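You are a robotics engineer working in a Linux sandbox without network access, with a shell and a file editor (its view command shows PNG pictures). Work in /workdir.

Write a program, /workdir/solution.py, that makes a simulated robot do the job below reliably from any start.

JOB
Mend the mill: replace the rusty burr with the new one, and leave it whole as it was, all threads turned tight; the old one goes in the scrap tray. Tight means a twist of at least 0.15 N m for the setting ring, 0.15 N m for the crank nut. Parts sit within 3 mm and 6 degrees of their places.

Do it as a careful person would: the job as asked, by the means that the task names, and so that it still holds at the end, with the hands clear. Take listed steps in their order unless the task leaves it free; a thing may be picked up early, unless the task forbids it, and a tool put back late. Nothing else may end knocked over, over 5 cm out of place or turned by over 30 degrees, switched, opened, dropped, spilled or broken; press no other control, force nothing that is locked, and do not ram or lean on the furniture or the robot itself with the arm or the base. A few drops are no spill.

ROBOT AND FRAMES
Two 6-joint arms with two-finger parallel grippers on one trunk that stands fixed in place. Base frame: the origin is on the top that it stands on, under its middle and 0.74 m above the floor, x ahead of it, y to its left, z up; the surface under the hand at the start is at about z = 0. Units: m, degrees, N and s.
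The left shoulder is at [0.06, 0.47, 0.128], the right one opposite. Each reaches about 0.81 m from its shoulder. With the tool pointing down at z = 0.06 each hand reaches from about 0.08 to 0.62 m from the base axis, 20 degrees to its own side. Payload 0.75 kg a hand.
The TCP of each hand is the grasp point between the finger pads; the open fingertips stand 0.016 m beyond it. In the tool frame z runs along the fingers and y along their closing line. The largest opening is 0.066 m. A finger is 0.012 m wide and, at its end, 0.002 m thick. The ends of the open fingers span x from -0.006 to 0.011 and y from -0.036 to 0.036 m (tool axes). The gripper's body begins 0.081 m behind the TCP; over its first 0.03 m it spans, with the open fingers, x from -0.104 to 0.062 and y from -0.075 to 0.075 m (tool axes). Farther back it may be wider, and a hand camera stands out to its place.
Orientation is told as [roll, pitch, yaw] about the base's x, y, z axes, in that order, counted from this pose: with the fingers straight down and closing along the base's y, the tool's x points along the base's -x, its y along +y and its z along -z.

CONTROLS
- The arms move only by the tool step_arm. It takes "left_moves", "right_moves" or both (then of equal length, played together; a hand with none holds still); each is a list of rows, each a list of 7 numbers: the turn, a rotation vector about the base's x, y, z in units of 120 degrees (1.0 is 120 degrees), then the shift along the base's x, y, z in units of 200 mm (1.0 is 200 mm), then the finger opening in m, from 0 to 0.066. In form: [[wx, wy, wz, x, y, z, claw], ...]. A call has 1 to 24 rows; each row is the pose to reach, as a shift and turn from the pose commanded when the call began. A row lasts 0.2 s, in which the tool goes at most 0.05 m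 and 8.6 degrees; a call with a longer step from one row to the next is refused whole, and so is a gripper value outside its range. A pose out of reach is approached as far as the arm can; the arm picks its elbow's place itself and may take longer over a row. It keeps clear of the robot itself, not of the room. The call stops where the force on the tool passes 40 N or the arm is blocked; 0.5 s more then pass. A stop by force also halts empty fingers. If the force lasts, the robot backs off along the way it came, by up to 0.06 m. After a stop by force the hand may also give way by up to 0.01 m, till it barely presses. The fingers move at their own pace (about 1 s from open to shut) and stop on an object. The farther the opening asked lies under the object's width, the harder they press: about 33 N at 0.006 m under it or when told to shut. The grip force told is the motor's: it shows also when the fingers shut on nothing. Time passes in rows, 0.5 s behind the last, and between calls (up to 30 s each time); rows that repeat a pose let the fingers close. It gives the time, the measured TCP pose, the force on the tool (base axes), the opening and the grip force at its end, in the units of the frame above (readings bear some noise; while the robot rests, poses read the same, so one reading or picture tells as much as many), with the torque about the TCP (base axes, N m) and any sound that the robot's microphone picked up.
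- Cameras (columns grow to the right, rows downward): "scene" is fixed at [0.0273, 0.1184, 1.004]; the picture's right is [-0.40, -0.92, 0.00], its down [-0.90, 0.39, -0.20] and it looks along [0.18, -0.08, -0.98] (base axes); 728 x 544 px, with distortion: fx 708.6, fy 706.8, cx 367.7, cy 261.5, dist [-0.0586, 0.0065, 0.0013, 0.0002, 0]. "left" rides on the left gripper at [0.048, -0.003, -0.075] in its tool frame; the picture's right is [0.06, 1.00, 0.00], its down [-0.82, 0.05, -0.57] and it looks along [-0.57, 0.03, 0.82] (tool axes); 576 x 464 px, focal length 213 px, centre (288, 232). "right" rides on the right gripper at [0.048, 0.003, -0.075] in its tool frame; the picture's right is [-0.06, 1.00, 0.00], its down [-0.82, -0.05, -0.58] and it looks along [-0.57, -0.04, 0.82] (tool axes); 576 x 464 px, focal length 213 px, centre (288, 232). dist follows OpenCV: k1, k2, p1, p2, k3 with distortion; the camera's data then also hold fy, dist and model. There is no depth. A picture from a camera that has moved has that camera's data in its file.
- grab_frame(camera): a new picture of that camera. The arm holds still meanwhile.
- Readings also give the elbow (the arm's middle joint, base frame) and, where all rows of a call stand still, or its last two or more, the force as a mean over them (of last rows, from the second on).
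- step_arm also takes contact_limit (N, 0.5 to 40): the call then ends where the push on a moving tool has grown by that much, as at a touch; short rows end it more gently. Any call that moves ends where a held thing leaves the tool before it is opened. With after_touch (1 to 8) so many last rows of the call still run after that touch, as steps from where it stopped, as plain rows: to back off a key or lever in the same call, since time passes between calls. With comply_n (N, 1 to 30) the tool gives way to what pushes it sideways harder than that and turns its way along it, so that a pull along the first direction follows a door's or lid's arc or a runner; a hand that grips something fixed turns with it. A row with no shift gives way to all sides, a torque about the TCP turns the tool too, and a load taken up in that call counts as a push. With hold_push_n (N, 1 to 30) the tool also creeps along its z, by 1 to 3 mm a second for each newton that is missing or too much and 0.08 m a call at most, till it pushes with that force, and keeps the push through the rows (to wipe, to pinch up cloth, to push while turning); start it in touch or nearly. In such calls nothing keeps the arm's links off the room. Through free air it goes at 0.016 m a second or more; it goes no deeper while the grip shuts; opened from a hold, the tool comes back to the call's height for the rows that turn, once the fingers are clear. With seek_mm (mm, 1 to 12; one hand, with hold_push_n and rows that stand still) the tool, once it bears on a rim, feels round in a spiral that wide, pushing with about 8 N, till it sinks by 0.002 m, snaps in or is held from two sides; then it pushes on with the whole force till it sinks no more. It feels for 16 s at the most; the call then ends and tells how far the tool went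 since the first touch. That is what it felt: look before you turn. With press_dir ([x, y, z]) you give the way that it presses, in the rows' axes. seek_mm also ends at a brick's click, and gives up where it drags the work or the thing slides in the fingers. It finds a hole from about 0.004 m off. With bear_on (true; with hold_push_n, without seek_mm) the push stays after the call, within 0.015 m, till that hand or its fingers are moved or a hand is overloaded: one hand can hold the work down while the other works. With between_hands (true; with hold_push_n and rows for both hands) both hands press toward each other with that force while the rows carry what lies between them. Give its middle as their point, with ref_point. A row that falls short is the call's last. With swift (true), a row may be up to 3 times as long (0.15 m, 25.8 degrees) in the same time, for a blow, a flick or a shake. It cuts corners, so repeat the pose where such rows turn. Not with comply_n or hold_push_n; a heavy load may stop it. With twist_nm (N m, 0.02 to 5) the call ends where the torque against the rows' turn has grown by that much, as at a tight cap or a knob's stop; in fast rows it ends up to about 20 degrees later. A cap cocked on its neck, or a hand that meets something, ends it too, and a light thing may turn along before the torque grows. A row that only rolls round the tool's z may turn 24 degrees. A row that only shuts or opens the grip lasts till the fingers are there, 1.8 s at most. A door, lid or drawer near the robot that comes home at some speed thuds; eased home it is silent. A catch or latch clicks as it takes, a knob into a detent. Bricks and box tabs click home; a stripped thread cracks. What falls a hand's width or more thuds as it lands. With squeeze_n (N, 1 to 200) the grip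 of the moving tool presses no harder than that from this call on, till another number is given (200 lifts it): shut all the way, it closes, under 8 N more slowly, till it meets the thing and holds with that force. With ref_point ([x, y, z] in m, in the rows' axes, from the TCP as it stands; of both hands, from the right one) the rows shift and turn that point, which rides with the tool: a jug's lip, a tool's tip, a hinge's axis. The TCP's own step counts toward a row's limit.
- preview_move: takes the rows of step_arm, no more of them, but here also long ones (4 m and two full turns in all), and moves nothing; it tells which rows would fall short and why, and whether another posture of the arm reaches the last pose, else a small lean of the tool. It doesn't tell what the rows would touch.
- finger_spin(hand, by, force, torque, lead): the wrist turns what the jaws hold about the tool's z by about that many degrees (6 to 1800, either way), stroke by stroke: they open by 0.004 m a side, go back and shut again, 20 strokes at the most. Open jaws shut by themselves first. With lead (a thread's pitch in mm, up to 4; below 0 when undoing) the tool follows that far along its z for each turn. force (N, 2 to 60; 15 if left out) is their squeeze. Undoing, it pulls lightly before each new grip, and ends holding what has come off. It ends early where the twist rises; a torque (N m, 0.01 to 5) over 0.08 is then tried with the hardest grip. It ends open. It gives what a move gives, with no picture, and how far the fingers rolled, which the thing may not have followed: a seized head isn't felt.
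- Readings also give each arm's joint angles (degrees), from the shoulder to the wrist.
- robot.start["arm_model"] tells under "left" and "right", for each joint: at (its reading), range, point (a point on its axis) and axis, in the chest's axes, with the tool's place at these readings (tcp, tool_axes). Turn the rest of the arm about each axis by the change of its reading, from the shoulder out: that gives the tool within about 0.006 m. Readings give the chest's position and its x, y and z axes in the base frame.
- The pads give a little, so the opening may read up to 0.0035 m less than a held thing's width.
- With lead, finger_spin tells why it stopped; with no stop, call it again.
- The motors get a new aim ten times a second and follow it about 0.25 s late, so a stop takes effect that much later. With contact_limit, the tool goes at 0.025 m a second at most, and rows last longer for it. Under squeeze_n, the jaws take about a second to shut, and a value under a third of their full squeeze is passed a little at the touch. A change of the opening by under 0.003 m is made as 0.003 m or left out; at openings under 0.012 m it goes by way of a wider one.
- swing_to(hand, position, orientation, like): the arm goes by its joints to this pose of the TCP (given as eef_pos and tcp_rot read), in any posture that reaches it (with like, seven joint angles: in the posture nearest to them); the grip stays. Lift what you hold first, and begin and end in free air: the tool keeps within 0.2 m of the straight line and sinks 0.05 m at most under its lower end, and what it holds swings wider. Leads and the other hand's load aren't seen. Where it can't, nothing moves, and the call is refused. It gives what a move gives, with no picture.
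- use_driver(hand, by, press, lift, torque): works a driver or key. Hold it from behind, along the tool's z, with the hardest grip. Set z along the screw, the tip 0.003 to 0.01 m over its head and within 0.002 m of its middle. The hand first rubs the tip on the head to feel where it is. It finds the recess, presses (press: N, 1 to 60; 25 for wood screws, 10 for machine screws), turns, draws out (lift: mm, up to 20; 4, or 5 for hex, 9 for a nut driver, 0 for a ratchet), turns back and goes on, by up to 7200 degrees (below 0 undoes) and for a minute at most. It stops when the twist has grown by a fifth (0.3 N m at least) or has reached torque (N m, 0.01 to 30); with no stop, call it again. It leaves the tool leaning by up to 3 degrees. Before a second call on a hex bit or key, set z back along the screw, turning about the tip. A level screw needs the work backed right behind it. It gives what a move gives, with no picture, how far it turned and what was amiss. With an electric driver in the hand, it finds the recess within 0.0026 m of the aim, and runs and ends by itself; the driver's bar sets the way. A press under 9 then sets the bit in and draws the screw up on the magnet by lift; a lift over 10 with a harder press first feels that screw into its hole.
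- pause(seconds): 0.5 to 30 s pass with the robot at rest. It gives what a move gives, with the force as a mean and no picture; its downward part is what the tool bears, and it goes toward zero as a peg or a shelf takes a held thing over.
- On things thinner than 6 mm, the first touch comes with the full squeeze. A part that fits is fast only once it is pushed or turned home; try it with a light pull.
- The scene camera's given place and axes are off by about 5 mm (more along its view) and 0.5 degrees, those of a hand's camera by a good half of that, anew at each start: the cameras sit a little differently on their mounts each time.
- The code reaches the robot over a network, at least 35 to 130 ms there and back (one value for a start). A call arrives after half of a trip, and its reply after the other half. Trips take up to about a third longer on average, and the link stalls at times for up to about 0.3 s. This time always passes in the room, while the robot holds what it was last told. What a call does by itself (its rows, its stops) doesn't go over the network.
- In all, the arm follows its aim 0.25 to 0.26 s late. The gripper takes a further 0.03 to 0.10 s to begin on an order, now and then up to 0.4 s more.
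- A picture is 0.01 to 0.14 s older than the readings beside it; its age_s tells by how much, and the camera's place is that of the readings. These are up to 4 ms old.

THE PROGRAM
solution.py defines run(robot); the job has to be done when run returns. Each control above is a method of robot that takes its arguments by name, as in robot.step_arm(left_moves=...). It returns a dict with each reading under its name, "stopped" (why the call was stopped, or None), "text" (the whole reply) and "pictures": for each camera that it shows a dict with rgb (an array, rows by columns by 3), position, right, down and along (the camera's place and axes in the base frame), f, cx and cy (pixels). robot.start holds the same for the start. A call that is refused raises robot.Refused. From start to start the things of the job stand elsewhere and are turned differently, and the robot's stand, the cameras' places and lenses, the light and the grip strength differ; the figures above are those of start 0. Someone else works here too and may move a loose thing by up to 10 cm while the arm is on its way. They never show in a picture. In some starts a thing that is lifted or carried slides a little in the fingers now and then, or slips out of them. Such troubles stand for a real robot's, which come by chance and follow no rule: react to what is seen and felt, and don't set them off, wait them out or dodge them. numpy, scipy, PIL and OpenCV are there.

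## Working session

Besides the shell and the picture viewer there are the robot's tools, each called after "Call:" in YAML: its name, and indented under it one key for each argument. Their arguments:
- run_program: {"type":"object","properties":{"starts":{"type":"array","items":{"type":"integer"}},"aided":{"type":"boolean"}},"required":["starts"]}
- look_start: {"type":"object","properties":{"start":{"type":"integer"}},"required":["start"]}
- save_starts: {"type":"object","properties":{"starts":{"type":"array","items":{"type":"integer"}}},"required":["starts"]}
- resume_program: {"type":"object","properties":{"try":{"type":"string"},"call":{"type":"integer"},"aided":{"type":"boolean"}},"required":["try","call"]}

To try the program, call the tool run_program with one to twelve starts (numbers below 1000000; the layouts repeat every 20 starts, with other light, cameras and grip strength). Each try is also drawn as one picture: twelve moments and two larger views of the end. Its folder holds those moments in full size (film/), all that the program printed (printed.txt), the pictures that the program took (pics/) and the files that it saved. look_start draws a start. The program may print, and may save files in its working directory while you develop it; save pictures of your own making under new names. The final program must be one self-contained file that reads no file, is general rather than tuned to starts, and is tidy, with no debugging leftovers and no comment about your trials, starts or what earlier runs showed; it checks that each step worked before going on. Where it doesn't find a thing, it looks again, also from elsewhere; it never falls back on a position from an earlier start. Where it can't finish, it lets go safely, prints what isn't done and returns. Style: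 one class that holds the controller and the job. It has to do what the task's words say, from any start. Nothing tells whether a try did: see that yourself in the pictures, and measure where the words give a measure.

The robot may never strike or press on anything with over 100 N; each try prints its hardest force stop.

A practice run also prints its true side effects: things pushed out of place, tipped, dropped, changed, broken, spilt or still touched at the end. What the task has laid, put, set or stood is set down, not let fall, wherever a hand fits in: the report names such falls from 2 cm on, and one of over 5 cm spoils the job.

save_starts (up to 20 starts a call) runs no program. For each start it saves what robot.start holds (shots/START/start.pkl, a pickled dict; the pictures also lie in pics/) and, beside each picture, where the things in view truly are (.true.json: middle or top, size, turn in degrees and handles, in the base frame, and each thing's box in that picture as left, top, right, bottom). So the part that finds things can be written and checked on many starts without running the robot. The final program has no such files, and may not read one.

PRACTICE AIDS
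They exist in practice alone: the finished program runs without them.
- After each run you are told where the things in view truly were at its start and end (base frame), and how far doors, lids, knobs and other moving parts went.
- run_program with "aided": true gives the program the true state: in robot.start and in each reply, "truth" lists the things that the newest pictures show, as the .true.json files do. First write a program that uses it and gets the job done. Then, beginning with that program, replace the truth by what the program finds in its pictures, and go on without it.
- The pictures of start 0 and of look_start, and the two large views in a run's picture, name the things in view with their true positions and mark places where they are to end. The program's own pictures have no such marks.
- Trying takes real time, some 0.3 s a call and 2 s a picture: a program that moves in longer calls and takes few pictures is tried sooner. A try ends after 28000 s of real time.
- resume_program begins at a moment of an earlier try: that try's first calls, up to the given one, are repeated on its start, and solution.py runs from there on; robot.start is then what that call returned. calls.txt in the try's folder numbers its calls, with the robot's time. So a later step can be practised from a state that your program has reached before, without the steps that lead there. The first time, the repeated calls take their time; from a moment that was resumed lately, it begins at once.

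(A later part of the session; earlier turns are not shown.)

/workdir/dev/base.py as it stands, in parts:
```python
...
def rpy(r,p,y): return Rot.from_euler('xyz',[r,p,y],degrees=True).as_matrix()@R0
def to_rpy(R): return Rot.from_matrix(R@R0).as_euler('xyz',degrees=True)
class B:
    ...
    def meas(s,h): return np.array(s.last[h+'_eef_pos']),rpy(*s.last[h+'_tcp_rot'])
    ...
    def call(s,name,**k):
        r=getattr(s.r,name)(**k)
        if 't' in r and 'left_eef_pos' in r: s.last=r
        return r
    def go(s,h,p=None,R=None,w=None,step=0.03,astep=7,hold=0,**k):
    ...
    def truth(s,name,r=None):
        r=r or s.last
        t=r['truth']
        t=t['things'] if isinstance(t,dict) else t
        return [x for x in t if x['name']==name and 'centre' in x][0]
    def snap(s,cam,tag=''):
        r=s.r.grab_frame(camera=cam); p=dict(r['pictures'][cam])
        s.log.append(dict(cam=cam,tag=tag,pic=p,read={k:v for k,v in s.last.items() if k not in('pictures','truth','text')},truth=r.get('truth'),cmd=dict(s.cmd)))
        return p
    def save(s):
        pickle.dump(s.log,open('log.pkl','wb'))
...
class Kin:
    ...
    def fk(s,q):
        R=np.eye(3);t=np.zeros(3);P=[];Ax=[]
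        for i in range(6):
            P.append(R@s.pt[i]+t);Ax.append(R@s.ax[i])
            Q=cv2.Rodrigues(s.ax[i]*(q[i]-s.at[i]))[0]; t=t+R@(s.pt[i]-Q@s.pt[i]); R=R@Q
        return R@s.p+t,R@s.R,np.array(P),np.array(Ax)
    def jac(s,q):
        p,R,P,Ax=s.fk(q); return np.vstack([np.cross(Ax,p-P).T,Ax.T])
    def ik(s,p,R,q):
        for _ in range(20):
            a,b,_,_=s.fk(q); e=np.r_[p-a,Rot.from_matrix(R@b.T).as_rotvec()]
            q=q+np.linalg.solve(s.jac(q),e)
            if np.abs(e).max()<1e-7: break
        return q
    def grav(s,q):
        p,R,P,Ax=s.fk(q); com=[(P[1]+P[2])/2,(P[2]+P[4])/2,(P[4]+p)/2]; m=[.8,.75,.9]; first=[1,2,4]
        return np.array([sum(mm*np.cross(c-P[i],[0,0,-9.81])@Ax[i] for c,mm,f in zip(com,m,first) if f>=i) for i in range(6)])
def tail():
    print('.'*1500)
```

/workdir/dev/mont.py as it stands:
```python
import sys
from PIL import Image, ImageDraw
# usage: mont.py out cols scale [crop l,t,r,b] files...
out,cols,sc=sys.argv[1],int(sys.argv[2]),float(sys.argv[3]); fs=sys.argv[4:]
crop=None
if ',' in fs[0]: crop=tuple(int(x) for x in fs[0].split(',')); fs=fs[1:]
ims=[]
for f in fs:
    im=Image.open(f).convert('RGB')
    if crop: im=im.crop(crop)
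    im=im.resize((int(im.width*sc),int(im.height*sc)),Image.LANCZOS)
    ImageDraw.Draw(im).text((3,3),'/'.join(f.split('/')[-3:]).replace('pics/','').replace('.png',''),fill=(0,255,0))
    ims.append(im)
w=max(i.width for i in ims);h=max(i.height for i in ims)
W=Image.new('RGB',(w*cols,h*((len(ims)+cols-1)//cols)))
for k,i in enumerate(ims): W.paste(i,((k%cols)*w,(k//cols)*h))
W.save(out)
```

```bash
cd /workdir; cat >> dev/base.py <<'EOF'
CAL0={'right':(np.radians([-1.23,-0.62,-0.17,2.27,0.94,-1.82]),np.radians([0,.03,.08,0,-.08,0])),'left':(np.radians([-0.42,-1.02,0.95,1.57,-0.43,-1.46]),np.radians([0,.04,-.14,0,.52,0]))}
class C(B):
    def __init__(s,robot,start=None):
        B.__init__(s,robot); s.K={h:Kin(start or robot.start,h) for h in('left','right')}; s.cal=CAL0
        for h in s.K: s.cmd[h]=(s.cmd[h][0]+[0,0,.002],rpy(0,0,0))
    def q(s,h): return np.radians(s.last[h+'_joint angles'])[J]
    def dq(s,h,q): return s.cal[h][0]+s.cal[h][1]*s.K[h].grav(q)
    def true(s,h):
        K=s.K[h];q=s.q(h);p,R=s.meas(h);p0,Ra=K.fk(q)[:2];p1,Rb=K.fk(q+s.dq(h,q))[:2];D=Rb@Ra.T
        return p1+D@(p-p0),D@R
    def toread(s,h,p,R):
        K=s.K[h];q=s.q(h);pa,Ra=s.true(h); rv=Rot.from_matrix(R@Ra.T).as_rotvec()
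        for t in np.linspace(0.1,1,10): q=K.ik(pa+(p-pa)*t,Rot.from_rotvec(rv*t).as_matrix()@Ra,q)
        return K.fk(q-s.dq(h,q))[:2]
    def tgo(s,h,p=None,R=None,**k):
        pa,Ra=s.true(h); p=pa if p is None else np.array(p,float); R=Ra if R is None else R
        a,b=s.toread(h,p,R); return s.go(h,a+[0,0,.003],b,**k)
    def dither(s,h,amps=(1.3,-1.1,.9,-.7,.5,-.3,0)):
        K=s.K[h];p0,Ra=s.cmd[h];q=K.ik(p0,Ra,s.q(h));rows=[]
        Jm=K.jac(q)
        for a in amps:
            d=Jm@(np.radians([.3,.8,.4,.5,.5,.5])*a); rows.append([*map(float,np.degrees(d[3:])/120),*map(float,d[:3]/.2),s.w[h]])
        return s.call('step_arm',**{h+'_moves':rows})
    def fine(s,h,p,R,n=3,**k):
        s.tgo(h,p,R,**k)
        for i in range(n):
            s.dither(h); a,b=s.true(h); e=np.array(p)-a; er=Rot.from_matrix(R@b.T)
            print('  fine',e*1000,er.as_rotvec(degrees=True))
            if np.abs(e).max()<.0007 or i==n-1: break
            s.go(h,s.cmd[h][0]+e,er.as_matrix()@s.cmd[h][1])
    def tshow(s,h,tag=''):
        l=s.last;p,R=s.true(h)
        print(tag,'t',l['t'],'true',p*1000,to_rpy(R),'F',l[h+'_contact_force'],'T',l[h+'_torque'],'w',l[h+'_width'],l[h+'_grip_force'],'stop',l['stopped'],'|',s.extra())
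    def extra(s): return [x for x in s.last['text'].split('\n') if not any(x.startswith(k) for k in('t:','left_','right_','chest','left joints','right joints'))]
    def things(s,*names):
        t=s.log[-1]['truth']
        for x in t:
            if any(n in x['name'] for n in names): print('    ',x['name'],x.get('centre'),x.get('size'),x.get('yaw'),x.get('tilt'),x.get('foot_top_z'))
    def sync(s,h):
        p,R=s.meas(h); s.cmd[h]=(p,R)
EOF
cat > dev/e4.py <<'EOF'
def run(robot):
    b=C(robot); h='right'
    m=np.array(b.truth('spice mill box')['centre']); m[2]=0
    azl=np.degrees(np.arctan2(m[1]-0.47,m[0]-0.06)); ul=np.array([np.cos(np.radians(azl)),np.sin(np.radians(azl)),0])
    b.go('left',[0.25,0.30,0.28],rpy(0,-20,azl))
    b.tgo('left',m-0.135*ul+[0,0,.19],rpy(0,-50,azl))
    az=np.degrees(np.arctan2(m[1]+0.47,m[0]-0.06)); R=rpy(0,0,az)
    b.tgo(h,m+[0,0,.215],R,w=.045)
    b.fine(h,m+[0,0,.195],R)
    b.fine(h,m+[0,0,.172],R); b.tshow(h,'at nut')
    b.snap(h); b.snap('left'); b.things('nut','box','crank')
    for i in range(4):
        b.call('finger_spin',hand=h,by=-720,force=20,lead=-1.5); b.tshow(h,'spin')
        b.snap(h); b.snap('left'); b.things('nut','box','crank')
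        if b.last[h+'_grip_force']>3: break
    b.save(); tail()
EOF
cat dev/base.py dev/e4.py > solution.py
```

```text
(no output)
```

Call:
run_program:
  starts: [0]
  aided: true

```text
start 0: the program ran to its end; ended at 296 s after 29 calls; force stops 0; side effects: ml crank is still touched; ml nut is still touched; picture: runs/005_start0/film.png
truly, at the start (base frame, m): spice mill box middle [0.21, 0.0, 0.08], turned 63.0 degrees; new burr middle [0.321, -0.212, 0.029], turned 34.0 degrees; mill crank middle [0.23, 0.037, 0.157], turned 63.0 degrees; setting ring middle [0.21, 0.0, 0.132], turned 63.0 degrees; crank nut middle [0.21, 0.0, 0.161], turned 63.0 degrees; rusty burr middle [0.21, 0.0, 0.091], turned 63.0 degrees; scrap tray top [0.291, 0.189, 0.004], turned 97.0 degrees; scrap tray middle [0.291, 0.189, 0.012], turned 97.0 degrees; mill parts board middle [0.308, -0.257, 0.009], turned 90.0 degrees
truly, at the end (base frame, m): spice mill box middle [0.208, -0.005, 0.08], turned 67.0 degrees; new burr middle [0.321, -0.212, 0.029], turned 34.0 degrees; mill crank middle [0.197, 0.037, 0.157], turned 104.0 degrees; setting ring middle [0.208, -0.005, 0.133], turned 67.0 degrees; crank nut middle [0.208, -0.005, 0.162], turned 3.0 degrees; rusty burr middle [0.208, -0.005, 0.091], turned 67.0 degrees; scrap tray top [0.291, 0.189, 0.004], turned 97.0 degrees; scrap tray middle [0.291, 0.189, 0.012], turned 97.0 degrees; mill parts board middle [0.308, -0.257, 0.009], turned 90.0 degrees
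] 86.0 1 [0.135, 0.178]
     crank nut [0.207, -0.003, 0.162] [0.024, 0.024, 0.023] -97.0 0 [0.151, 0.174]
spin t 250.2 true [208.12  -1.67 151.42] [   1.36   -2.72 -112.83] F [-0.3, -3.5, -1.4] T [0.16, 0.01, 0.03] w 0.066 0.1 stop None | ['fingers rolled: -121.0', 'strokes: 3']
     spice mill box [0.207, -0.003, 0.08] [0.12, 0.12, 0.16] 68.0 0 [0.0, 0.16]
     mill crank [0.213, 0.039, 0.156] [0.104, 0.024, 0.04] 82.0 2 [0.134, 0.178]
     crank nut [0.207, -0.003, 0.162] [0.024, 0.024, 0.023] 7.0 0 [0.151, 0.174]
spin t 295.4 true [205.45  -0.69 153.93] [   1.      2.37  127.99] F [-1.0, 0.3, 1.1] T [0.19, -0.18, -0.02] w 0.0187 32.9 stop the grip shut on nothing | ['fingers rolled: -106.0', 'strokes: 2', 'stopped: the grip shut on nothing']
     spice mill box [0.208, -0.005, 0.08] [0.12, 0.12, 0.16] 67.0 0 [0.0, 0.16]
     mill crank [0.197, 0.037, 0.157] [0.104, 0.024, 0.04] 104.0 1 [0.136, 0.178]
     crank nut [0.208, -0.005, 0.162] [0.024, 0.024, 0.023] 3.0 0 [0.151, 0.174]
.........................................................................................................................................................................................................................................................................................................................................................................................................................................................................................................................................................................................................................................................................................................................................................................................................................................................................................................................................................................................................................................................................................................................................................................................................................................................................................................................................................................................................................................................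...................................................................................................
```

```bash
cd /workdir; sed -i "s/print('.'\*1500)/print(' '*1900+'.')/" dev/base.py; head -n -1 runs/005_start0/printed.txt | cut -c1-330; python3 dev/mont.py v/a.png 5 1.3 140,70,440,330 $(ls runs/005_start0/pics/*right.png | tail -5) $(ls runs/005_start0/pics/*left.png | tail -5)
```

```text
  fine [ 1.3   0.26  1.96] [ 1.06 -0.73 -0.25]
  fine [-0.79  0.28  4.08] [ 0.68 -0.07  0.11]
  fine [-0.52 -0.71  2.68] [ 0.15  0.01 -0.28]
  fine [ 0.53  2.07  1.98] [ 1.18 -0.68 -0.26]
  fine [ 1.39 -0.52  5.06] [ 0.64 -0.17 -0.01]
  fine [-1.67  0.42 -1.1 ] [-0.14  0.1  -0.1 ]
at nut t 25.3 true [211.67  -0.42 173.1 ] [-0.05 -0.16 72.4 ] F [0.6, -0.6, -2.6] T [0.1, 0.01, 0.01] w 0.045 0.0 stop None | []
     spice mill box [0.21, 0.0, 0.08] [0.12, 0.12, 0.16] 63.0 0 [0.0, 0.16]
     mill crank [0.23, 0.037, 0.157] [0.104, 0.024, 0.04] 63.0 0 [0.137, 0.177]
     crank nut [0.21, 0.0, 0.161] [0.024, 0.024, 0.023] 63.0 0 [0.149, 0.172]
spin t 103.1 true [ 211.05    1.87  164.38] [   0.71   -0.78 -112.71] F [0.1, -0.3, -0.3] T [-0.11, 0.11, 0.01] w 0.066 0.0 stop None | ['fingers rolled: -248.0', 'strokes: 5']
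     spice mill box [0.21, 0.0, 0.08] [0.12, 0.12, 0.16] 63.0 0 [0.0, 0.16]
     mill crank [0.228, 0.038, 0.156] [0.104, 0.024, 0.04] 64.0 2 [0.135, 0.178]
     crank nut [0.21, 0.0, 0.161] [0.024, 0.024, 0.023] -54.0 0 [0.15, 0.173]
spin t 180.8 true [ 211.61    2.48  161.58] [   1.34   -1.15 -128.31] F [-0.2, 1.1, 0.6] T [-0.12, 0.08, -0.03] w 0.066 0.0 stop None | ['fingers rolled: -314.0', 'strokes: 4']
     spice mill box [0.207, -0.003, 0.08] [0.12, 0.12, 0.16] 68.0 0 [0.0, 0.16]
     mill crank [0.21, 0.04, 0.157] [0.104, 0.024, 0.04] 86.0 1 [0.135, 0.178]
     crank nut [0.207, -0.003, 0.162] [0.024, 0.024, 0.023] -97.0 0 [0.151, 0.174]
spin t 250.2 true [208.12  -1.67 151.42] [   1.36   -2.72 -112.83] F [-0.3, -3.5, -1.4] T [0.16, 0.01, 0.03] w 0.066 0.1 stop None | ['fingers rolled: -121.0', 'strokes: 3']
     spice mill box [0.207, -0.003, 0.08] [0.12, 0.12, 0.16] 68.0 0 [0.0, 0.16]
     mill crank [0.213, 0.039, 0.156] [0.104, 0.024, 0.04] 82.0 2 [0.134, 0.178]
     crank nut [0.207, -0.003, 0.162] [0.024, 0.024, 0.023] 7.0 0 [0.151, 0.174]
spin t 295.4 true [205.45  -0.69 153.93] [   1.      2.37  127.99] F [-1.0, 0.3, 1.1] T [0.19, -0.18, -0.02] w 0.0187 32.9 stop the grip shut on nothing | ['fingers rolled: -106.0', 'strokes: 2', 'stopped: the grip shut on nothing']
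     spice mill box [0.208, -0.005, 0.08] [0.12, 0.12, 0.16] 67.0 0 [0.0, 0.16]
     mill crank [0.197, 0.037, 0.157] [0.104, 0.024, 0.04] 104.0 1 [0.136, 0.178]
     crank nut [0.208, -0.005, 0.162] [0.024, 0.024, 0.023] 3.0 0 [0.151, 0.174]
```

View /workdir/v/a.png

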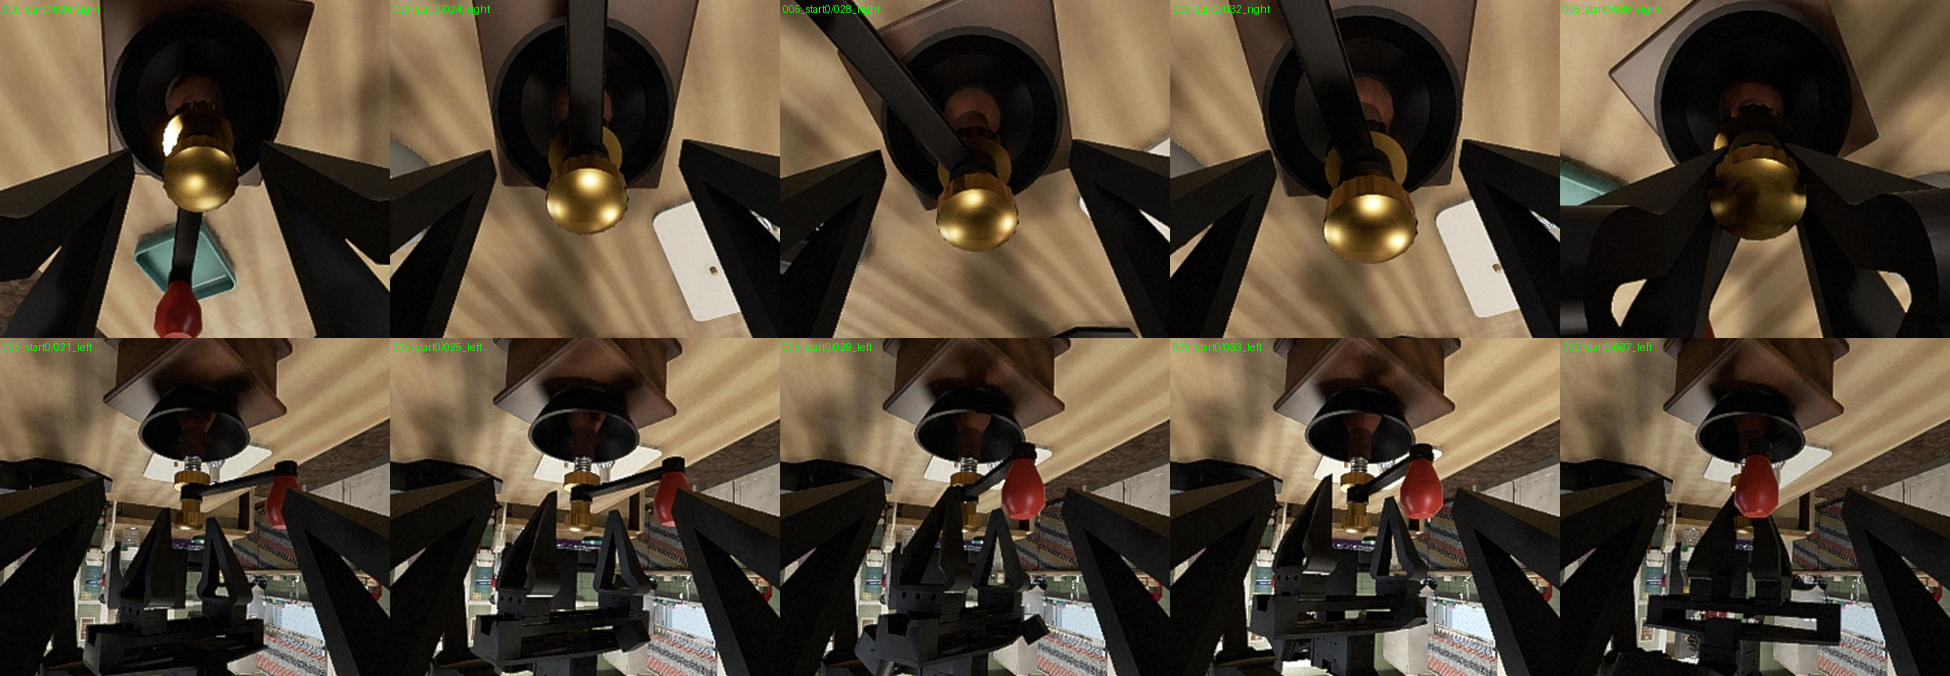

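```bash
cd /workdir; cat >> dev/base.py <<'EOF'
def _roll(s,h,deg,step=22,hold=1,**k):
    # deg>0: counter-clockwise from above
    p,R=s.cmd[h]; ax=-R[:,2]; n=int(np.ceil(abs(deg)/step))
    rows=[[*map(float,ax*deg*(i+1)/n/120),0,0,0,s.w[h]] for i in range(n)]
    r=s.call('step_arm',**{h+'_moves':rows+rows[-1:]*hold},**k)
    s.cmd[h]=(p,Rot.from_rotvec(ax*deg,degrees=True).as_matrix()@R); return r
def _grip(s,h,w,**k):
    s.w[h]=w; return s.call('step_arm',**{h+'_moves':[[0,0,0,0,0,0,w]]},**k)
def _peek(s,*names,cam='left'):
    r=s.r.grab_frame(camera=cam)
    for x in r['truth']:
        if any(n in x['name'] for n in names): print('    ',x['name'],x.get('centre'),x.get('yaw'),x.get('tilt'),x.get('foot_top_z'),end=';')
    print()
    return r['truth']
def _servo(s,h,p,R,tol=.0006,n=12,ztol=.0015):
    for i in range(n):
        a,b=s.true(h); e=np.array(p)-a; er=Rot.from_matrix(R@b.T).as_rotvec()
        if np.abs(e[:2]).max()<tol and abs(e[2])<ztol and np.abs(er).max()<.012: break
        s.go(h,s.cmd[h][0]+e*.8,Rot.from_rotvec(er*.6).as_matrix()@s.cmd[h][1],hold=1)
    print('  servo',i,e*1000,np.degrees(er))
C.roll=_roll;C.grip=_grip;C.peek=_peek;C.servo=_servo
EOF
cat > dev/e5.py <<'EOF'
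def run(robot):
    b=C(robot); h='right'
    m=np.array(b.truth('spice mill box')['centre']); m[2]=0
    azl=np.degrees(np.arctan2(m[1]-0.47,m[0]-0.06)); ul=np.array([np.cos(np.radians(azl)),np.sin(np.radians(azl)),0])
    b.go('left',[0.25,0.30,0.28],rpy(0,-20,azl))
    b.tgo('left',m-0.135*ul+[0,0,.19],rpy(0,-50,azl))
    az=np.degrees(np.arctan2(m[1]+0.47,m[0]-0.06)); R=rpy(0,0,az-135)
    b.tgo(h,m+[0,0,.215],R,w=.036)
    b.tgo(h,m+[0,0,.18],R); b.servo(h,m+[0,0,.173],R); b.tshow(h,'at nut')
    for i in range(12):
        t0=time.time()
        b.grip(h,0,squeeze_n=25); b.tshow(h,'shut')
        if i==0:
            for k in range(6): b.roll(h,3); b.tshow(h,'  small')
            b.roll(h,252)
        else: b.roll(h,270)
        b.tshow(h,'turned'); t1=time.time()
        b.peek('nut','box','crank'); t2=time.time()
        if i in(3,7,11): b.snap('left')
        b.grip(h,.036); b.roll(h,-270); b.tshow(h,'back'); print(t1-t0,t2-t1)
    b.peek('nut','box','crank')
    b.save(); tail()
EOF
cat dev/base.py dev/e5.py > solution.py
```

```text
(no output)
```

Call:
run_program:
  starts: [0]
  aided: true

```text
start 0: the program ran to its end; ended at 125 s after 77 calls; force stops 0; side effects: ml nut is still touched; picture: runs/006_start0/film.png
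truly, at the start (base frame, m): spice mill box middle [0.21, 0.0, 0.08], turned 63.0 degrees; new burr middle [0.321, -0.212, 0.029], turned 34.0 degrees; mill crank middle [0.23, 0.037, 0.157], turned 63.0 degrees; setting ring middle [0.21, 0.0, 0.132], turned 63.0 degrees; crank nut middle [0.21, 0.0, 0.161], turned 63.0 degrees; rusty burr middle [0.21, 0.0, 0.091], turned 63.0 degrees; scrap tray top [0.291, 0.189, 0.004], turned 97.0 degrees; scrap tray middle [0.291, 0.189, 0.012], turned 97.0 degrees; mill parts board middle [0.308, -0.257, 0.009], turned 90.0 degrees
truly, at the end (base frame, m): spice mill box middle [0.206, -0.003, 0.08], turned 73.0 degrees; new burr middle [0.321, -0.212, 0.029], turned 34.0 degrees; mill spring middle [0.206, -0.003, 0.12], turned 73.0 degrees; mill crank middle [0.219, 0.038, 0.153], turned 73.0 degrees; setting ring middle [0.206, -0.003, 0.132], turned 75.0 degrees; crank nut middle [0.206, -0.003, 0.166], turned -17.0 degrees; rusty burr middle [0.206, -0.003, 0.091], turned 73.0 degrees; scrap tray top [0.291, 0.189, 0.004], turned 97.0 degrees; scrap tray middle [0.291, 0.189, 0.012], turned 97.0 degrees; mill parts board middle [0.308, -0.257, 0.009], turned 90.0 degrees
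5, 0.154] 73.0 10 [0.125, 0.182];     crank nut [0.208, 0.004, 0.168] -7.0 3 [0.156, 0.18];
back t 124.5 true [200.1   -0.47 187.28] [  0.61   0.81 -99.46] F [-1.2, -4.1, -1.8] T [0.09, -0.12, 0.04] w 0.0361 0.4 stop None | ['right hand out of reach, approached as far as the arm can: row 7 (row 7: joint 6 at its end (1 is at the shoulder); short by 0.001 m and 19.0 degrees)']
8.194273710250854 0.7191886901855469
     spice mill box [0.206, -0.003, 0.08] 73.0 0 [0.0, 0.16];     mill crank [0.219, 0.038, 0.153] 73.0 7 [0.127, 0.18];     crank nut [0.206, -0.003, 0.166] -17.0 0 [0.154, 0.177];
                                                                                                                                                                                                                                                                                                                                                                                                                                                                                                                                                                                                                                                                                                                                                                                                                                                                                                                                                                                                                                                                                                                                                                                                                                                                                                                                                                                                                                                                                                                                                                                                                                                                                                                                                                                                                                                                          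                                                                                                  .
```

```bash
cd /workdir; head -n -1 runs/006_start0/printed.txt | cut -c1-260 | sed 's/stop None | \[\]//' | grep -v '^back' | head -70
```

```text
  servo 3 [ 0.3   0.02  0.63] [ 0.19  0.17 -0.05]
at nut t 11.7 true [209.7   -0.02 172.37] [  0.07  -0.25 -62.65] F [3.0, 9.0, 1.9] T [-0.12, -0.02, -0.01] w 0.036 0.0 
shut t 12.9 true [ 209.93    0.38  173.08] [  0.28   0.05 -62.66] F [4.0, 10.3, 2.0] T [-0.19, -0.03, 0.01] w 0.023 22.5 
  small t 13.9 true [ 210.1     0.19  173.05] [  0.32   0.21 -60.87] F [2.8, 9.9, 1.5] T [-0.18, 0.01, -0.15] w 0.023 23.0 
  small t 14.9 true [209.68  -0.21 172.97] [  0.19   0.04 -57.46] F [1.6, 1.5, -0.7] T [0.2, 0.0, -0.06] w 0.023 22.6 
  small t 15.9 true [209.59  -0.22 172.98] [  0.24   0.02 -55.06] F [3.2, 9.1, -0.8] T [-0.17, 0.21, -0.15] w 0.023 22.9 
  small t 16.9 true [209.59  -0.32 172.98] [  0.22   0.03 -51.86] F [1.5, 5.4, -0.7] T [-0.09, 0.15, -0.15] w 0.023 22.5 
  small t 17.9 true [209.58  -0.31 172.97] [  0.3    0.13 -48.56] F [4.5, 10.2, 1.7] T [-0.19, 0.17, -0.1] w 0.023 22.2 
  small t 18.9 true [209.48  -0.31 172.98] [  0.28   0.12 -45.76] F [2.0, 4.3, -0.3] T [0.01, 0.13, -0.09] w 0.023 22.3 
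turned t 22.1 true [206.46  -2.26 173.97] [  -0.07   -0.63 -152.88] F [-2.0, -7.4, -6.0] T [0.14, -0.07, -0.03] w 0.023 22.6 
     spice mill box [0.206, -0.002, 0.08] 67.0 0 [0.0, 0.16];     mill crank [0.22, 0.037, 0.156] 71.0 2 [0.135, 0.178];     crank nut [0.206, -0.002, 0.161] -30.0 0 [0.15, 0.173];
31.48027014732361 1.521653652191162
shut t 27.9 true [205.68  -1.68 172.82] [ -0.22  -0.04 -62.47] F [-1.7, -4.2, -4.3] T [0.24, 0.01, 0.04] w 0.023 21.9 
turned t 31.2 true [205.84  -2.38 173.89] [   0.04   -0.63 -152.98] F [-0.9, -3.1, -1.1] T [-0.14, 0.0, -0.04] w 0.023 21.9 
     spice mill box [0.205, -0.003, 0.08] 68.0 0 [0.0, 0.16];     mill crank [0.219, 0.038, 0.155] 72.0 4 [0.132, 0.179];     crank nut [0.205, -0.003, 0.162] -121.0 0 [0.15, 0.173];
12.748575210571289 0.837946891784668
shut t 37.0 true [204.08  -0.48 173.42] [ -0.12   0.06 -62.26] F [-2.2, -1.4, 0.3] T [0.17, 0.05, 0.03] w 0.023 21.7 
turned t 40.4 true [208.13  -2.39 174.37] [   0.05   -0.43 -153.38] F [0.8, -0.8, -1.2] T [-0.09, 0.13, -0.05] w 0.023 22.3 
     spice mill box [0.206, -0.003, 0.081] 69.0 0 [0.0, 0.161];     mill crank [0.219, 0.038, 0.155] 73.0 5 [0.131, 0.179];     crank nut [0.206, -0.004, 0.163] 147.0 1 [0.151, 0.175];
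12.150223016738892 0.8986911773681641
shut t 46.3 true [205.59  -0.29 173.93] [ -0.12   0.15 -62.46] F [-0.6, -3.4, -1.6] T [0.09, 0.1, -0.03] w 0.0231 21.9 
turned t 49.7 true [208.45  -2.29 175.35] [  -0.05   -0.33 -153.28] F [-0.9, -0.4, -0.3] T [0.03, 0.09, -0.02] w 0.0231 21.9 
     spice mill box [0.207, -0.003, 0.08] 70.0 0 [0.0, 0.161];     mill crank [0.221, 0.038, 0.155] 71.0 6 [0.129, 0.18];     crank nut [0.207, -0.003, 0.164] 57.0 0 [0.152, 0.175];
12.45464539527893 1.0871012210845947
shut t 55.7 true [206.77  -0.71 174.97] [  0.18   0.04 -62.65] F [-0.2, 1.2, -0.1] T [0.02, -0.16, -0.01] w 0.0231 22.3 
turned t 59.1 true [207.72  -2.39 176.07] [  -0.25   -0.42 -153.07] F [-1.0, -5.5, -3.5] T [0.13, -0.15, 0.0] w 0.0231 22.6 
     spice mill box [0.207, -0.002, 0.08] 70.0 0 [0.0, 0.161];     mill crank [0.222, 0.038, 0.154] 70.0 7 [0.128, 0.18];     crank nut [0.207, -0.003, 0.164] -32.0 0 [0.152, 0.176];
12.682300329208374 0.7460708618164062
shut t 65.1 true [206.67  -0.9  174.07] [  0.18   0.14 -62.66] F [-1.0, -2.2, 0.1] T [0.08, -0.17, -0.01] w 0.023 22.4 
turned t 68.5 true [207.65  -1.88 174.95] [  -0.06   -0.42 -152.87] F [-2.2, -6.5, -4.1] T [0.05, -0.13, -0.05] w 0.023 22.2 
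     spice mill box [0.207, -0.002, 0.08] 71.0 0 [0.0, 0.16];     mill crank [0.222, 0.039, 0.154] 71.0 7 [0.128, 0.18];     crank nut [0.207, -0.002, 0.165] -121.0 0 [0.153, 0.176];
11.426201581954956 0.7507820129394531
shut t 74.4 true [207.07  -1.4  173.7 ] [ -0.02  -0.05 -62.56] F [0.2, 1.9, 0.1] T [0.07, 0.02, -0.04] w 0.023 21.8 
turned t 77.8 true [207.65  -1.98 174.6 ] [  -0.05   -0.63 -153.27] F [0.0, 2.4, -1.2] T [-0.24, 0.02, -0.04] w 0.023 22.7 
     spice mill box [0.207, -0.002, 0.08] 71.0 0 [0.0, 0.16];     mill crank [0.222, 0.039, 0.154] 71.0 7 [0.127, 0.18];     crank nut [0.207, -0.002, 0.165] 148.0 0 [0.154, 0.177];
11.473820447921753 1.066502332687378
shut t 83.5 true [206.69  -0.1  173.89] [ -0.01   0.06 -62.26] F [-0.2, -2.9, -0.3] T [0.08, -0.13, 0.06] w 0.0231 22.1 
turned t 86.9 true [208.64  -2.29 175.23] [  -0.14   -0.22 -153.28] F [1.6, -0.2, -0.2] T [-0.28, -0.06, -0.02] w 0.0231 22.2 
     spice mill box [0.208, -0.002, 0.081] 71.0 1 [0.0, 0.161];     mill crank [0.222, 0.038, 0.154] 71.0 6 [0.128, 0.18];     crank nut [0.207, -0.003, 0.166] 57.0 1 [0.154, 0.178];
12.013648986816406 0.761345624923706
shut t 92.8 true [207.94  -1.89 173.99] [ -0.01   0.06 -62.37] F [0.3, 2.1, 0.4] T [-0.1, -0.03, 0.0] w 0.0231 22.0 
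turned t 96.2 true [207.94  -2.1  181.44] [  -0.66   -0.2  -152.74] F [-1.8, -4.2, -2.0] T [0.12, -0.01, 0.02] w 0.0231 22.4 
     spice mill box [0.208, -0.002, 0.08] 71.0 0 [0.0, 0.16];     mill crank [0.222, 0.039, 0.153] 71.0 7 [0.127, 0.18];     crank nut [0.208, -0.002, 0.173] -33.0 1 [0.161, 0.184];
10.086227655410767 0.6150264739990234
shut t 102.1 true [207.75  -1.82 176.78] [  0.29   0.25 -62.36] F [0.4, 2.0, 1.0] T [-0.17, 0.0, 0.02] w 0.023 22.4 
turned t 104.5 true [212.28  -4.9  179.35] [ 0.45 -0.52 87.83] F [-0.4, 0.0, 2.3] T [-0.12, -0.08, -0.01] w 0.0 0.4 stop stopped in row 8 (right hand): the held thing left the tool; the commanded pose is now the measured one | ['stopped in row 8 (right hand): 
     spice mill box [0.21, 0.006, 0.085] 71.0 5 [0.0, 0.17];     mill crank [0.227, 0.053, 0.154] 71.0 12 [0.123, 0.184];     crank nut [0.213, 0.013, 0.17] -30.0 5 [0.157, 0.183];
8.937423706054688 0.9271626472473145
shut t 110.0 true [207.51  -3.09 177.02] [  -0.39    0.72 -101.31] F [-0.6, 4.0, 5.9] T [-0.18, 0.08, -0.01] w 0.023 22.4 
turned t 113.0 true [ 204.68    0.42  180.46] [ 0.31 -1.71 95.69] F [0.6, 4.7, -0.2] T [-0.06, 0.08, 0.03] w 0.0 0.9 stop stopped in row 10 (right hand): the held thing left the tool; the commanded pose is now the measured one | ['stopped in row 10 (right hand
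     spice mill box [0.203, -0.013, 0.086] 73.0 7 [-0.001, 0.173];     mill crank [0.213, 0.02, 0.164] 73.0 1 [0.144, 0.185];     crank nut [0.2, -0.023, 0.171] -49.0 7 [0.158, 0.185];
10.18901252746582 0.7635214328765869
shut t 118.4 true [206.13  -2.35 183.12] [   0.3     0.5  -100.76] F [-1.0, -4.2, 0.3] T [0.15, 0.07, 0.04] w 0.0231 21.7 
turned t 120.8 true [193.18  -0.97 184.63] [ 1.16 -0.28 26.55] F [-3.0, -8.4, -1.4] T [0.12, -0.01, -0.03] w 0.0 9.1 stop stopped in row 7 (right hand): the held thing left the tool; the commanded pose is now the measured one | ['stopped in row 7 (right hand):
     spice mill box [0.207, 0.0, 0.082] 73.0 3 [0.0, 0.165];     mill crank [0.221, 0.045, 0.154] 73.0 10 [0.125, 0.182];     crank nut [0.208, 0.004, 0.168] -7.0 3 [0.156, 0.18];
8.194273710250854 0.7191886901855469
     spice mill box [0.206, -0.003, 0.08] 73.0 0 [0.0, 0.16];     mill crank [0.219, 0.038, 0.153] 73.0 7 [0.127, 0.18];     crank nut [0.206, -0.003, 0.166] -17.0 0 [0.154, 0.177];
```

```bash
cd /workdir; ls -l --time-style=full-iso runs/*/printed.txt dev/e*.py | awk '{print $7,$9}'; python3 dev/mont.py v/a.png 3 2 200,90,420,260 $(ls runs/006_start0/pics/*left.png | tail -3)
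```

```text
04:22:18.803461218 dev/e1.py
04:23:59.959646028 dev/e2.py
04:31:24.435662273 dev/e3.py
04:32:58.653184480 dev/e4.py
04:42:28.883686558 dev/e5.py
04:23:03.039643948 runs/002_start0/printed.txt
04:24:24.545209744 runs/003_start0/printed.txt
04:24:23.915646904 runs/003_start4/printed.txt
04:32:14.786187135 runs/004_start0/printed.txt
04:32:15.249549327 runs/004_start1/printed.txt
04:40:43.863682720 runs/005_start0/printed.txt
04:46:51.803514871 runs/006_start0/printed.txt
```

View /workdir/v/a.png

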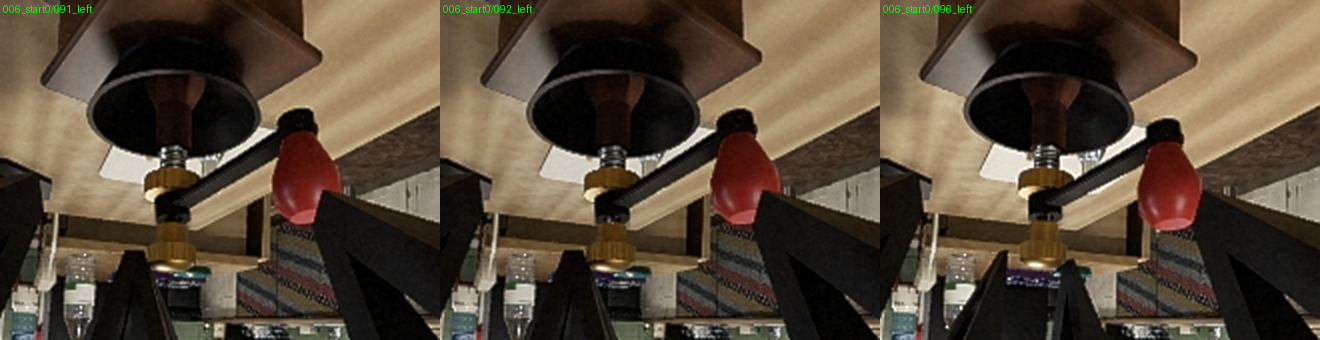

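```bash
cd /workdir; cat > dev/e6.py <<'EOF'
def run(robot):
    b=B(robot); K={h:Kin(robot.start,h) for h in('left','right')}
    for hh in('left','right'): b.cmd[hh]=(b.cmd[hh][0],rpy(0,0,0))
    rng=np.random.default_rng(0); D=[]
    def rec(tag): D.append((tag,dict(b.cmd),{k:v for k,v in b.last.items() if k not in('pictures','truth')}))
    rec('start')
    b.go('left',[0.25,0.33,0.28]); rec('go')
    h='right'
    for c in ([.22,0,.18],[.33,-.01,.16],[.28,-.25,.08],[.17,-.02,.18]):
        c=np.array(c); az=np.degrees(np.arctan2(c[1]+0.47,c[0]-0.06))
        b.go(h,c,rpy(0,-3,az)); rec('go')
        for i in range(10):
            b.go(h,c+rng.normal(size=3)*[.004,.004,.005],rpy(rng.normal(),-3+rng.normal(),az+rng.normal()*2),hold=i%2*2); rec('small')
        b.go(h,c,rpy(0,-3,az)); rec('go')
        for a in (150,-300,300,-150):
            b.roll(h,a); rec('roll')
        for amp,per in ((1.5,1),(1.5,2),(2.5,1),(2.5,2)):
          for k in range(2):
            b.go(h,c+rng.normal(size=3)*.01); b.go(h,c); rec('go')
            q=K[h].ik(*b.cmd[h],np.radians(b.last[h+'_joint angles'])[J]); Jm=K[h].jac(q); rows=[]
            n=10//per
            for i in range(n+1):
                d=Jm@(np.radians([.2,.6,-.35,.35,.35,.35])*amp*(1-i/n)*(-1)**i); rows+=[[*map(float,np.degrees(d[3:])/120),*map(float,d[:3]/.2),.066]]*per
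            b.call('step_arm',right_moves=rows); rec('dither %s %s'%(amp,per))
        b.call('pause',seconds=3); rec('pause')
        b.go(h,c+[0,-.05,.02])
    pickle.dump((robot.start['arm_model'],D),open('log.pkl','wb')); tail()
EOF
sed -i 's/^C.roll=_roll;/B.roll=_roll;B.grip=_grip;C.roll=_roll;/' dev/base.py
python3 - <<'EOF'
s=open('/workdir/dev/e6.py').read()
s=s.replace("([.22,0,.18],[.33,-.01,.16],[.28,-.25,.08],[.17,-.02,.18])","([.48,-.2,.17],[.53,-.2,.16],[.40,-.35,.09],[.42,-.15,.18])")
s=s.replace("b.go(h,c+[0,-.05,.02])","b.go(h,c+[-.03,-.03,.03])")
s=s.replace("    h='right'\n","    h='right'; b.go(h,[.40,-.22,.25])\n")
open('/workdir/dev/e6.py','w').write(s)
EOF
cat dev/base.py dev/e6.py > solution.py
```

```text
(no output)
```

Call:
run_program:
  starts: [0,3,7,12]

```text
start 0: the program ran to its end; ended at 265 s after 170 calls; force stops 0; side effects: none; picture: runs/007_start0/film.png
truly, at the start (base frame, m): spice mill box middle [0.21, 0.0, 0.08], turned 63.0 degrees; new burr middle [0.321, -0.212, 0.029], turned 34.0 degrees; mill crank middle [0.23, 0.037, 0.157], turned 63.0 degrees; setting ring middle [0.21, 0.0, 0.132], turned 63.0 degrees; crank nut middle [0.21, 0.0, 0.161], turned 63.0 degrees; rusty burr middle [0.21, 0.0, 0.091], turned 63.0 degrees; scrap tray top [0.291, 0.189, 0.004], turned 97.0 degrees; scrap tray middle [0.291, 0.189, 0.012], turned 97.0 degrees; mill parts board middle [0.308, -0.257, 0.009], turned 90.0 degrees
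truly, at the end (base frame, m): spice mill box middle [0.21, 0.0, 0.08], turned 63.0 degrees; new burr middle [0.321, -0.212, 0.029], turned 34.0 degrees; mill crank middle [0.23, 0.037, 0.157], turned 63.0 degrees; setting ring middle [0.21, 0.0, 0.132], turned 63.0 degrees; crank nut middle [0.21, 0.0, 0.161], turned 63.0 degrees; rusty burr middle [0.21, 0.0, 0.091], turned 63.0 degrees; scrap tray top [0.291, 0.189, 0.004], turned 97.0 degrees; mill parts board middle [0.308, -0.257, 0.009], turned 90.0 degrees; scrap tray middle [0.291, 0.189, 0.012], turned 97.0 degrees
                                                                                                                                                                                                                                                                                                                                                                                                                                                                                                                                                                                                                                                                                                                                                                                                                                                                                                                                                                                                                                                                                                                                                                                                                                                                                                                                                                                                                                                                                                                                                                                                                                                                                                                                                                                                                                                                                      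                                                                                      .

start 3: the program ran to its end; ended at 269 s after 170 calls; force stops 0; side effects: none; picture: runs/007_start3/film.png
truly, at the start (base frame, m): spice mill box middle [0.224, -0.005, 0.08], turned 118.0 degrees; new burr middle [0.115, -0.154, 0.021], turned -96.0 degrees; mill spring middle [0.224, -0.005, 0.12], turned 118.0 degrees; mill crank middle [0.204, 0.032, 0.157], turned 118.0 degrees; setting ring middle [0.224, -0.005, 0.132], turned 118.0 degrees; crank nut middle [0.224, -0.005, 0.161], turned 118.0 degrees; rusty burr middle [0.224, -0.005, 0.091], turned 118.0 degrees; scrap tray top [0.151, 0.165, 0.004], turned 95.0 degrees; scrap tray middle [0.151, 0.165, 0.012], turned 95.0 degrees; mill parts board middle [0.262, -0.241, 0.009], turned 88.0 degrees
truly, at the end (base frame, m): spice mill box middle [0.224, -0.005, 0.08], turned 118.0 degrees; new burr middle [0.115, -0.154, 0.021], turned -96.0 degrees; mill spring middle [0.224, -0.005, 0.12], turned 118.0 degrees; mill crank middle [0.204, 0.032, 0.157], turned 118.0 degrees; setting ring middle [0.224, -0.005, 0.132], turned 118.0 degrees; crank nut middle [0.224, -0.005, 0.161], turned 118.0 degrees; rusty burr middle [0.224, -0.005, 0.091], turned 118.0 degrees; scrap tray top [0.151, 0.165, 0.004], turned 95.0 degrees; mill parts board middle [0.262, -0.241, 0.009], turned 88.0 degrees; scrap tray middle [0.151, 0.165, 0.012], turned 95.0 degrees
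                                                                                                                                                                                                                                                                                                                                                                                                                                                                                                                                                                                                                                                                                                                                                                                                                                                                                                                                                                                                                                                                                                                                                                                                                                                                                                                                                                                                                                                                                                                                                                                                                                                                                                                                                                                                                                                                                                                                                                            .

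start 7: the program ran to its end; ended at 266 s after 170 calls; force stops 0; side effects: none; picture: runs/007_start7/film.png
truly, at the start (base frame, m): spice mill box middle [0.162, -0.028, 0.08], turned 132.0 degrees; new burr middle [0.194, -0.272, 0.029], turned 29.0 degrees; mill crank middle [0.134, 0.003, 0.157], turned 132.0 degrees; setting ring middle [0.162, -0.028, 0.132], turned 132.0 degrees; crank nut middle [0.162, -0.028, 0.161], turned 132.0 degrees; rusty burr middle [0.162, -0.028, 0.091], turned 132.0 degrees; scrap tray top [0.335, 0.171, 0.004], turned 68.0 degrees; scrap tray middle [0.335, 0.171, 0.012], turned 68.0 degrees; mill parts board middle [0.279, -0.265, 0.009], turned 88.0 degrees
truly, at the end (base frame, m): spice mill box middle [0.162, -0.028, 0.08], turned 132.0 degrees; new burr middle [0.194, -0.272, 0.029], turned 29.0 degrees; mill crank middle [0.134, 0.003, 0.157], turned 132.0 degrees; setting ring middle [0.162, -0.028, 0.132], turned 132.0 degrees; crank nut middle [0.162, -0.028, 0.161], turned 132.0 degrees; rusty burr middle [0.162, -0.028, 0.091], turned 132.0 degrees; scrap tray top [0.335, 0.171, 0.004], turned 68.0 degrees; mill parts board middle [0.279, -0.265, 0.009], turned 88.0 degrees; scrap tray middle [0.335, 0.171, 0.012], turned 68.0 degrees
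                                                                                                                                                                                                                                                                                                                                                                                                                                                                                                                                                                                                                                                                                                                                                                                                                                                                                                                                                                                                                                                                                                                                                                                                                                                                                                                                                                                                                                                                                                                                                                                                                                                                                                                                                                                                                                                                                                                                                                            .

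start 12: the program ran to its end; ended at 269 s after 170 calls; force stops 0; side effects: none; picture: runs/007_start12/film.png
truly, at the start (base frame, m): spice mill box middle [0.174, -0.013, 0.08], turned 123.0 degrees; new burr middle [0.209, -0.173, 0.029], turned 131.0 degrees; mill crank middle [0.151, 0.022, 0.157], turned 123.0 degrees; setting ring middle [0.174, -0.013, 0.132], turned 123.0 degrees; crank nut middle [0.174, -0.013, 0.161], turned 123.0 degrees; rusty burr middle [0.174, -0.013, 0.091], turned 123.0 degrees; scrap tray top [0.318, 0.153, 0.004], turned 104.0 degrees; scrap tray middle [0.318, 0.153, 0.012], turned 104.0 degrees; mill parts board middle [0.296, -0.257, 0.009], turned 97.0 degrees
truly, at the end (base frame, m): spice mill box middle [0.174, -0.013, 0.08], turned 123.0 degrees; new burr middle [0.209, -0.173, 0.029], turned 131.0 degrees; mill crank middle [0.151, 0.022, 0.157], turned 123.0 degrees; setting ring middle [0.174, -0.013, 0.132], turned 123.0 degrees; crank nut middle [0.174, -0.013, 0.161], turned 123.0 degrees; rusty burr middle [0.174, -0.013, 0.091], turned 123.0 degrees; scrap tray top [0.318, 0.153, 0.004], turned 104.0 degrees; mill parts board middle [0.296, -0.257, 0.009], turned 97.0 degrees; scrap tray middle [0.318, 0.153, 0.012], turned 104.0 degrees
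                                                                                                                                                                                                                                                                                                                                                                                                                                                                                                                                                                                                                                                                                                                                                                                                                                                                                                                                                                                                                                                                                                                                                                                                                                                                                                                                                                                                                                                                                                                                                                                                                                                                                                                                                                                                                                                                                                                                                                            .
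```

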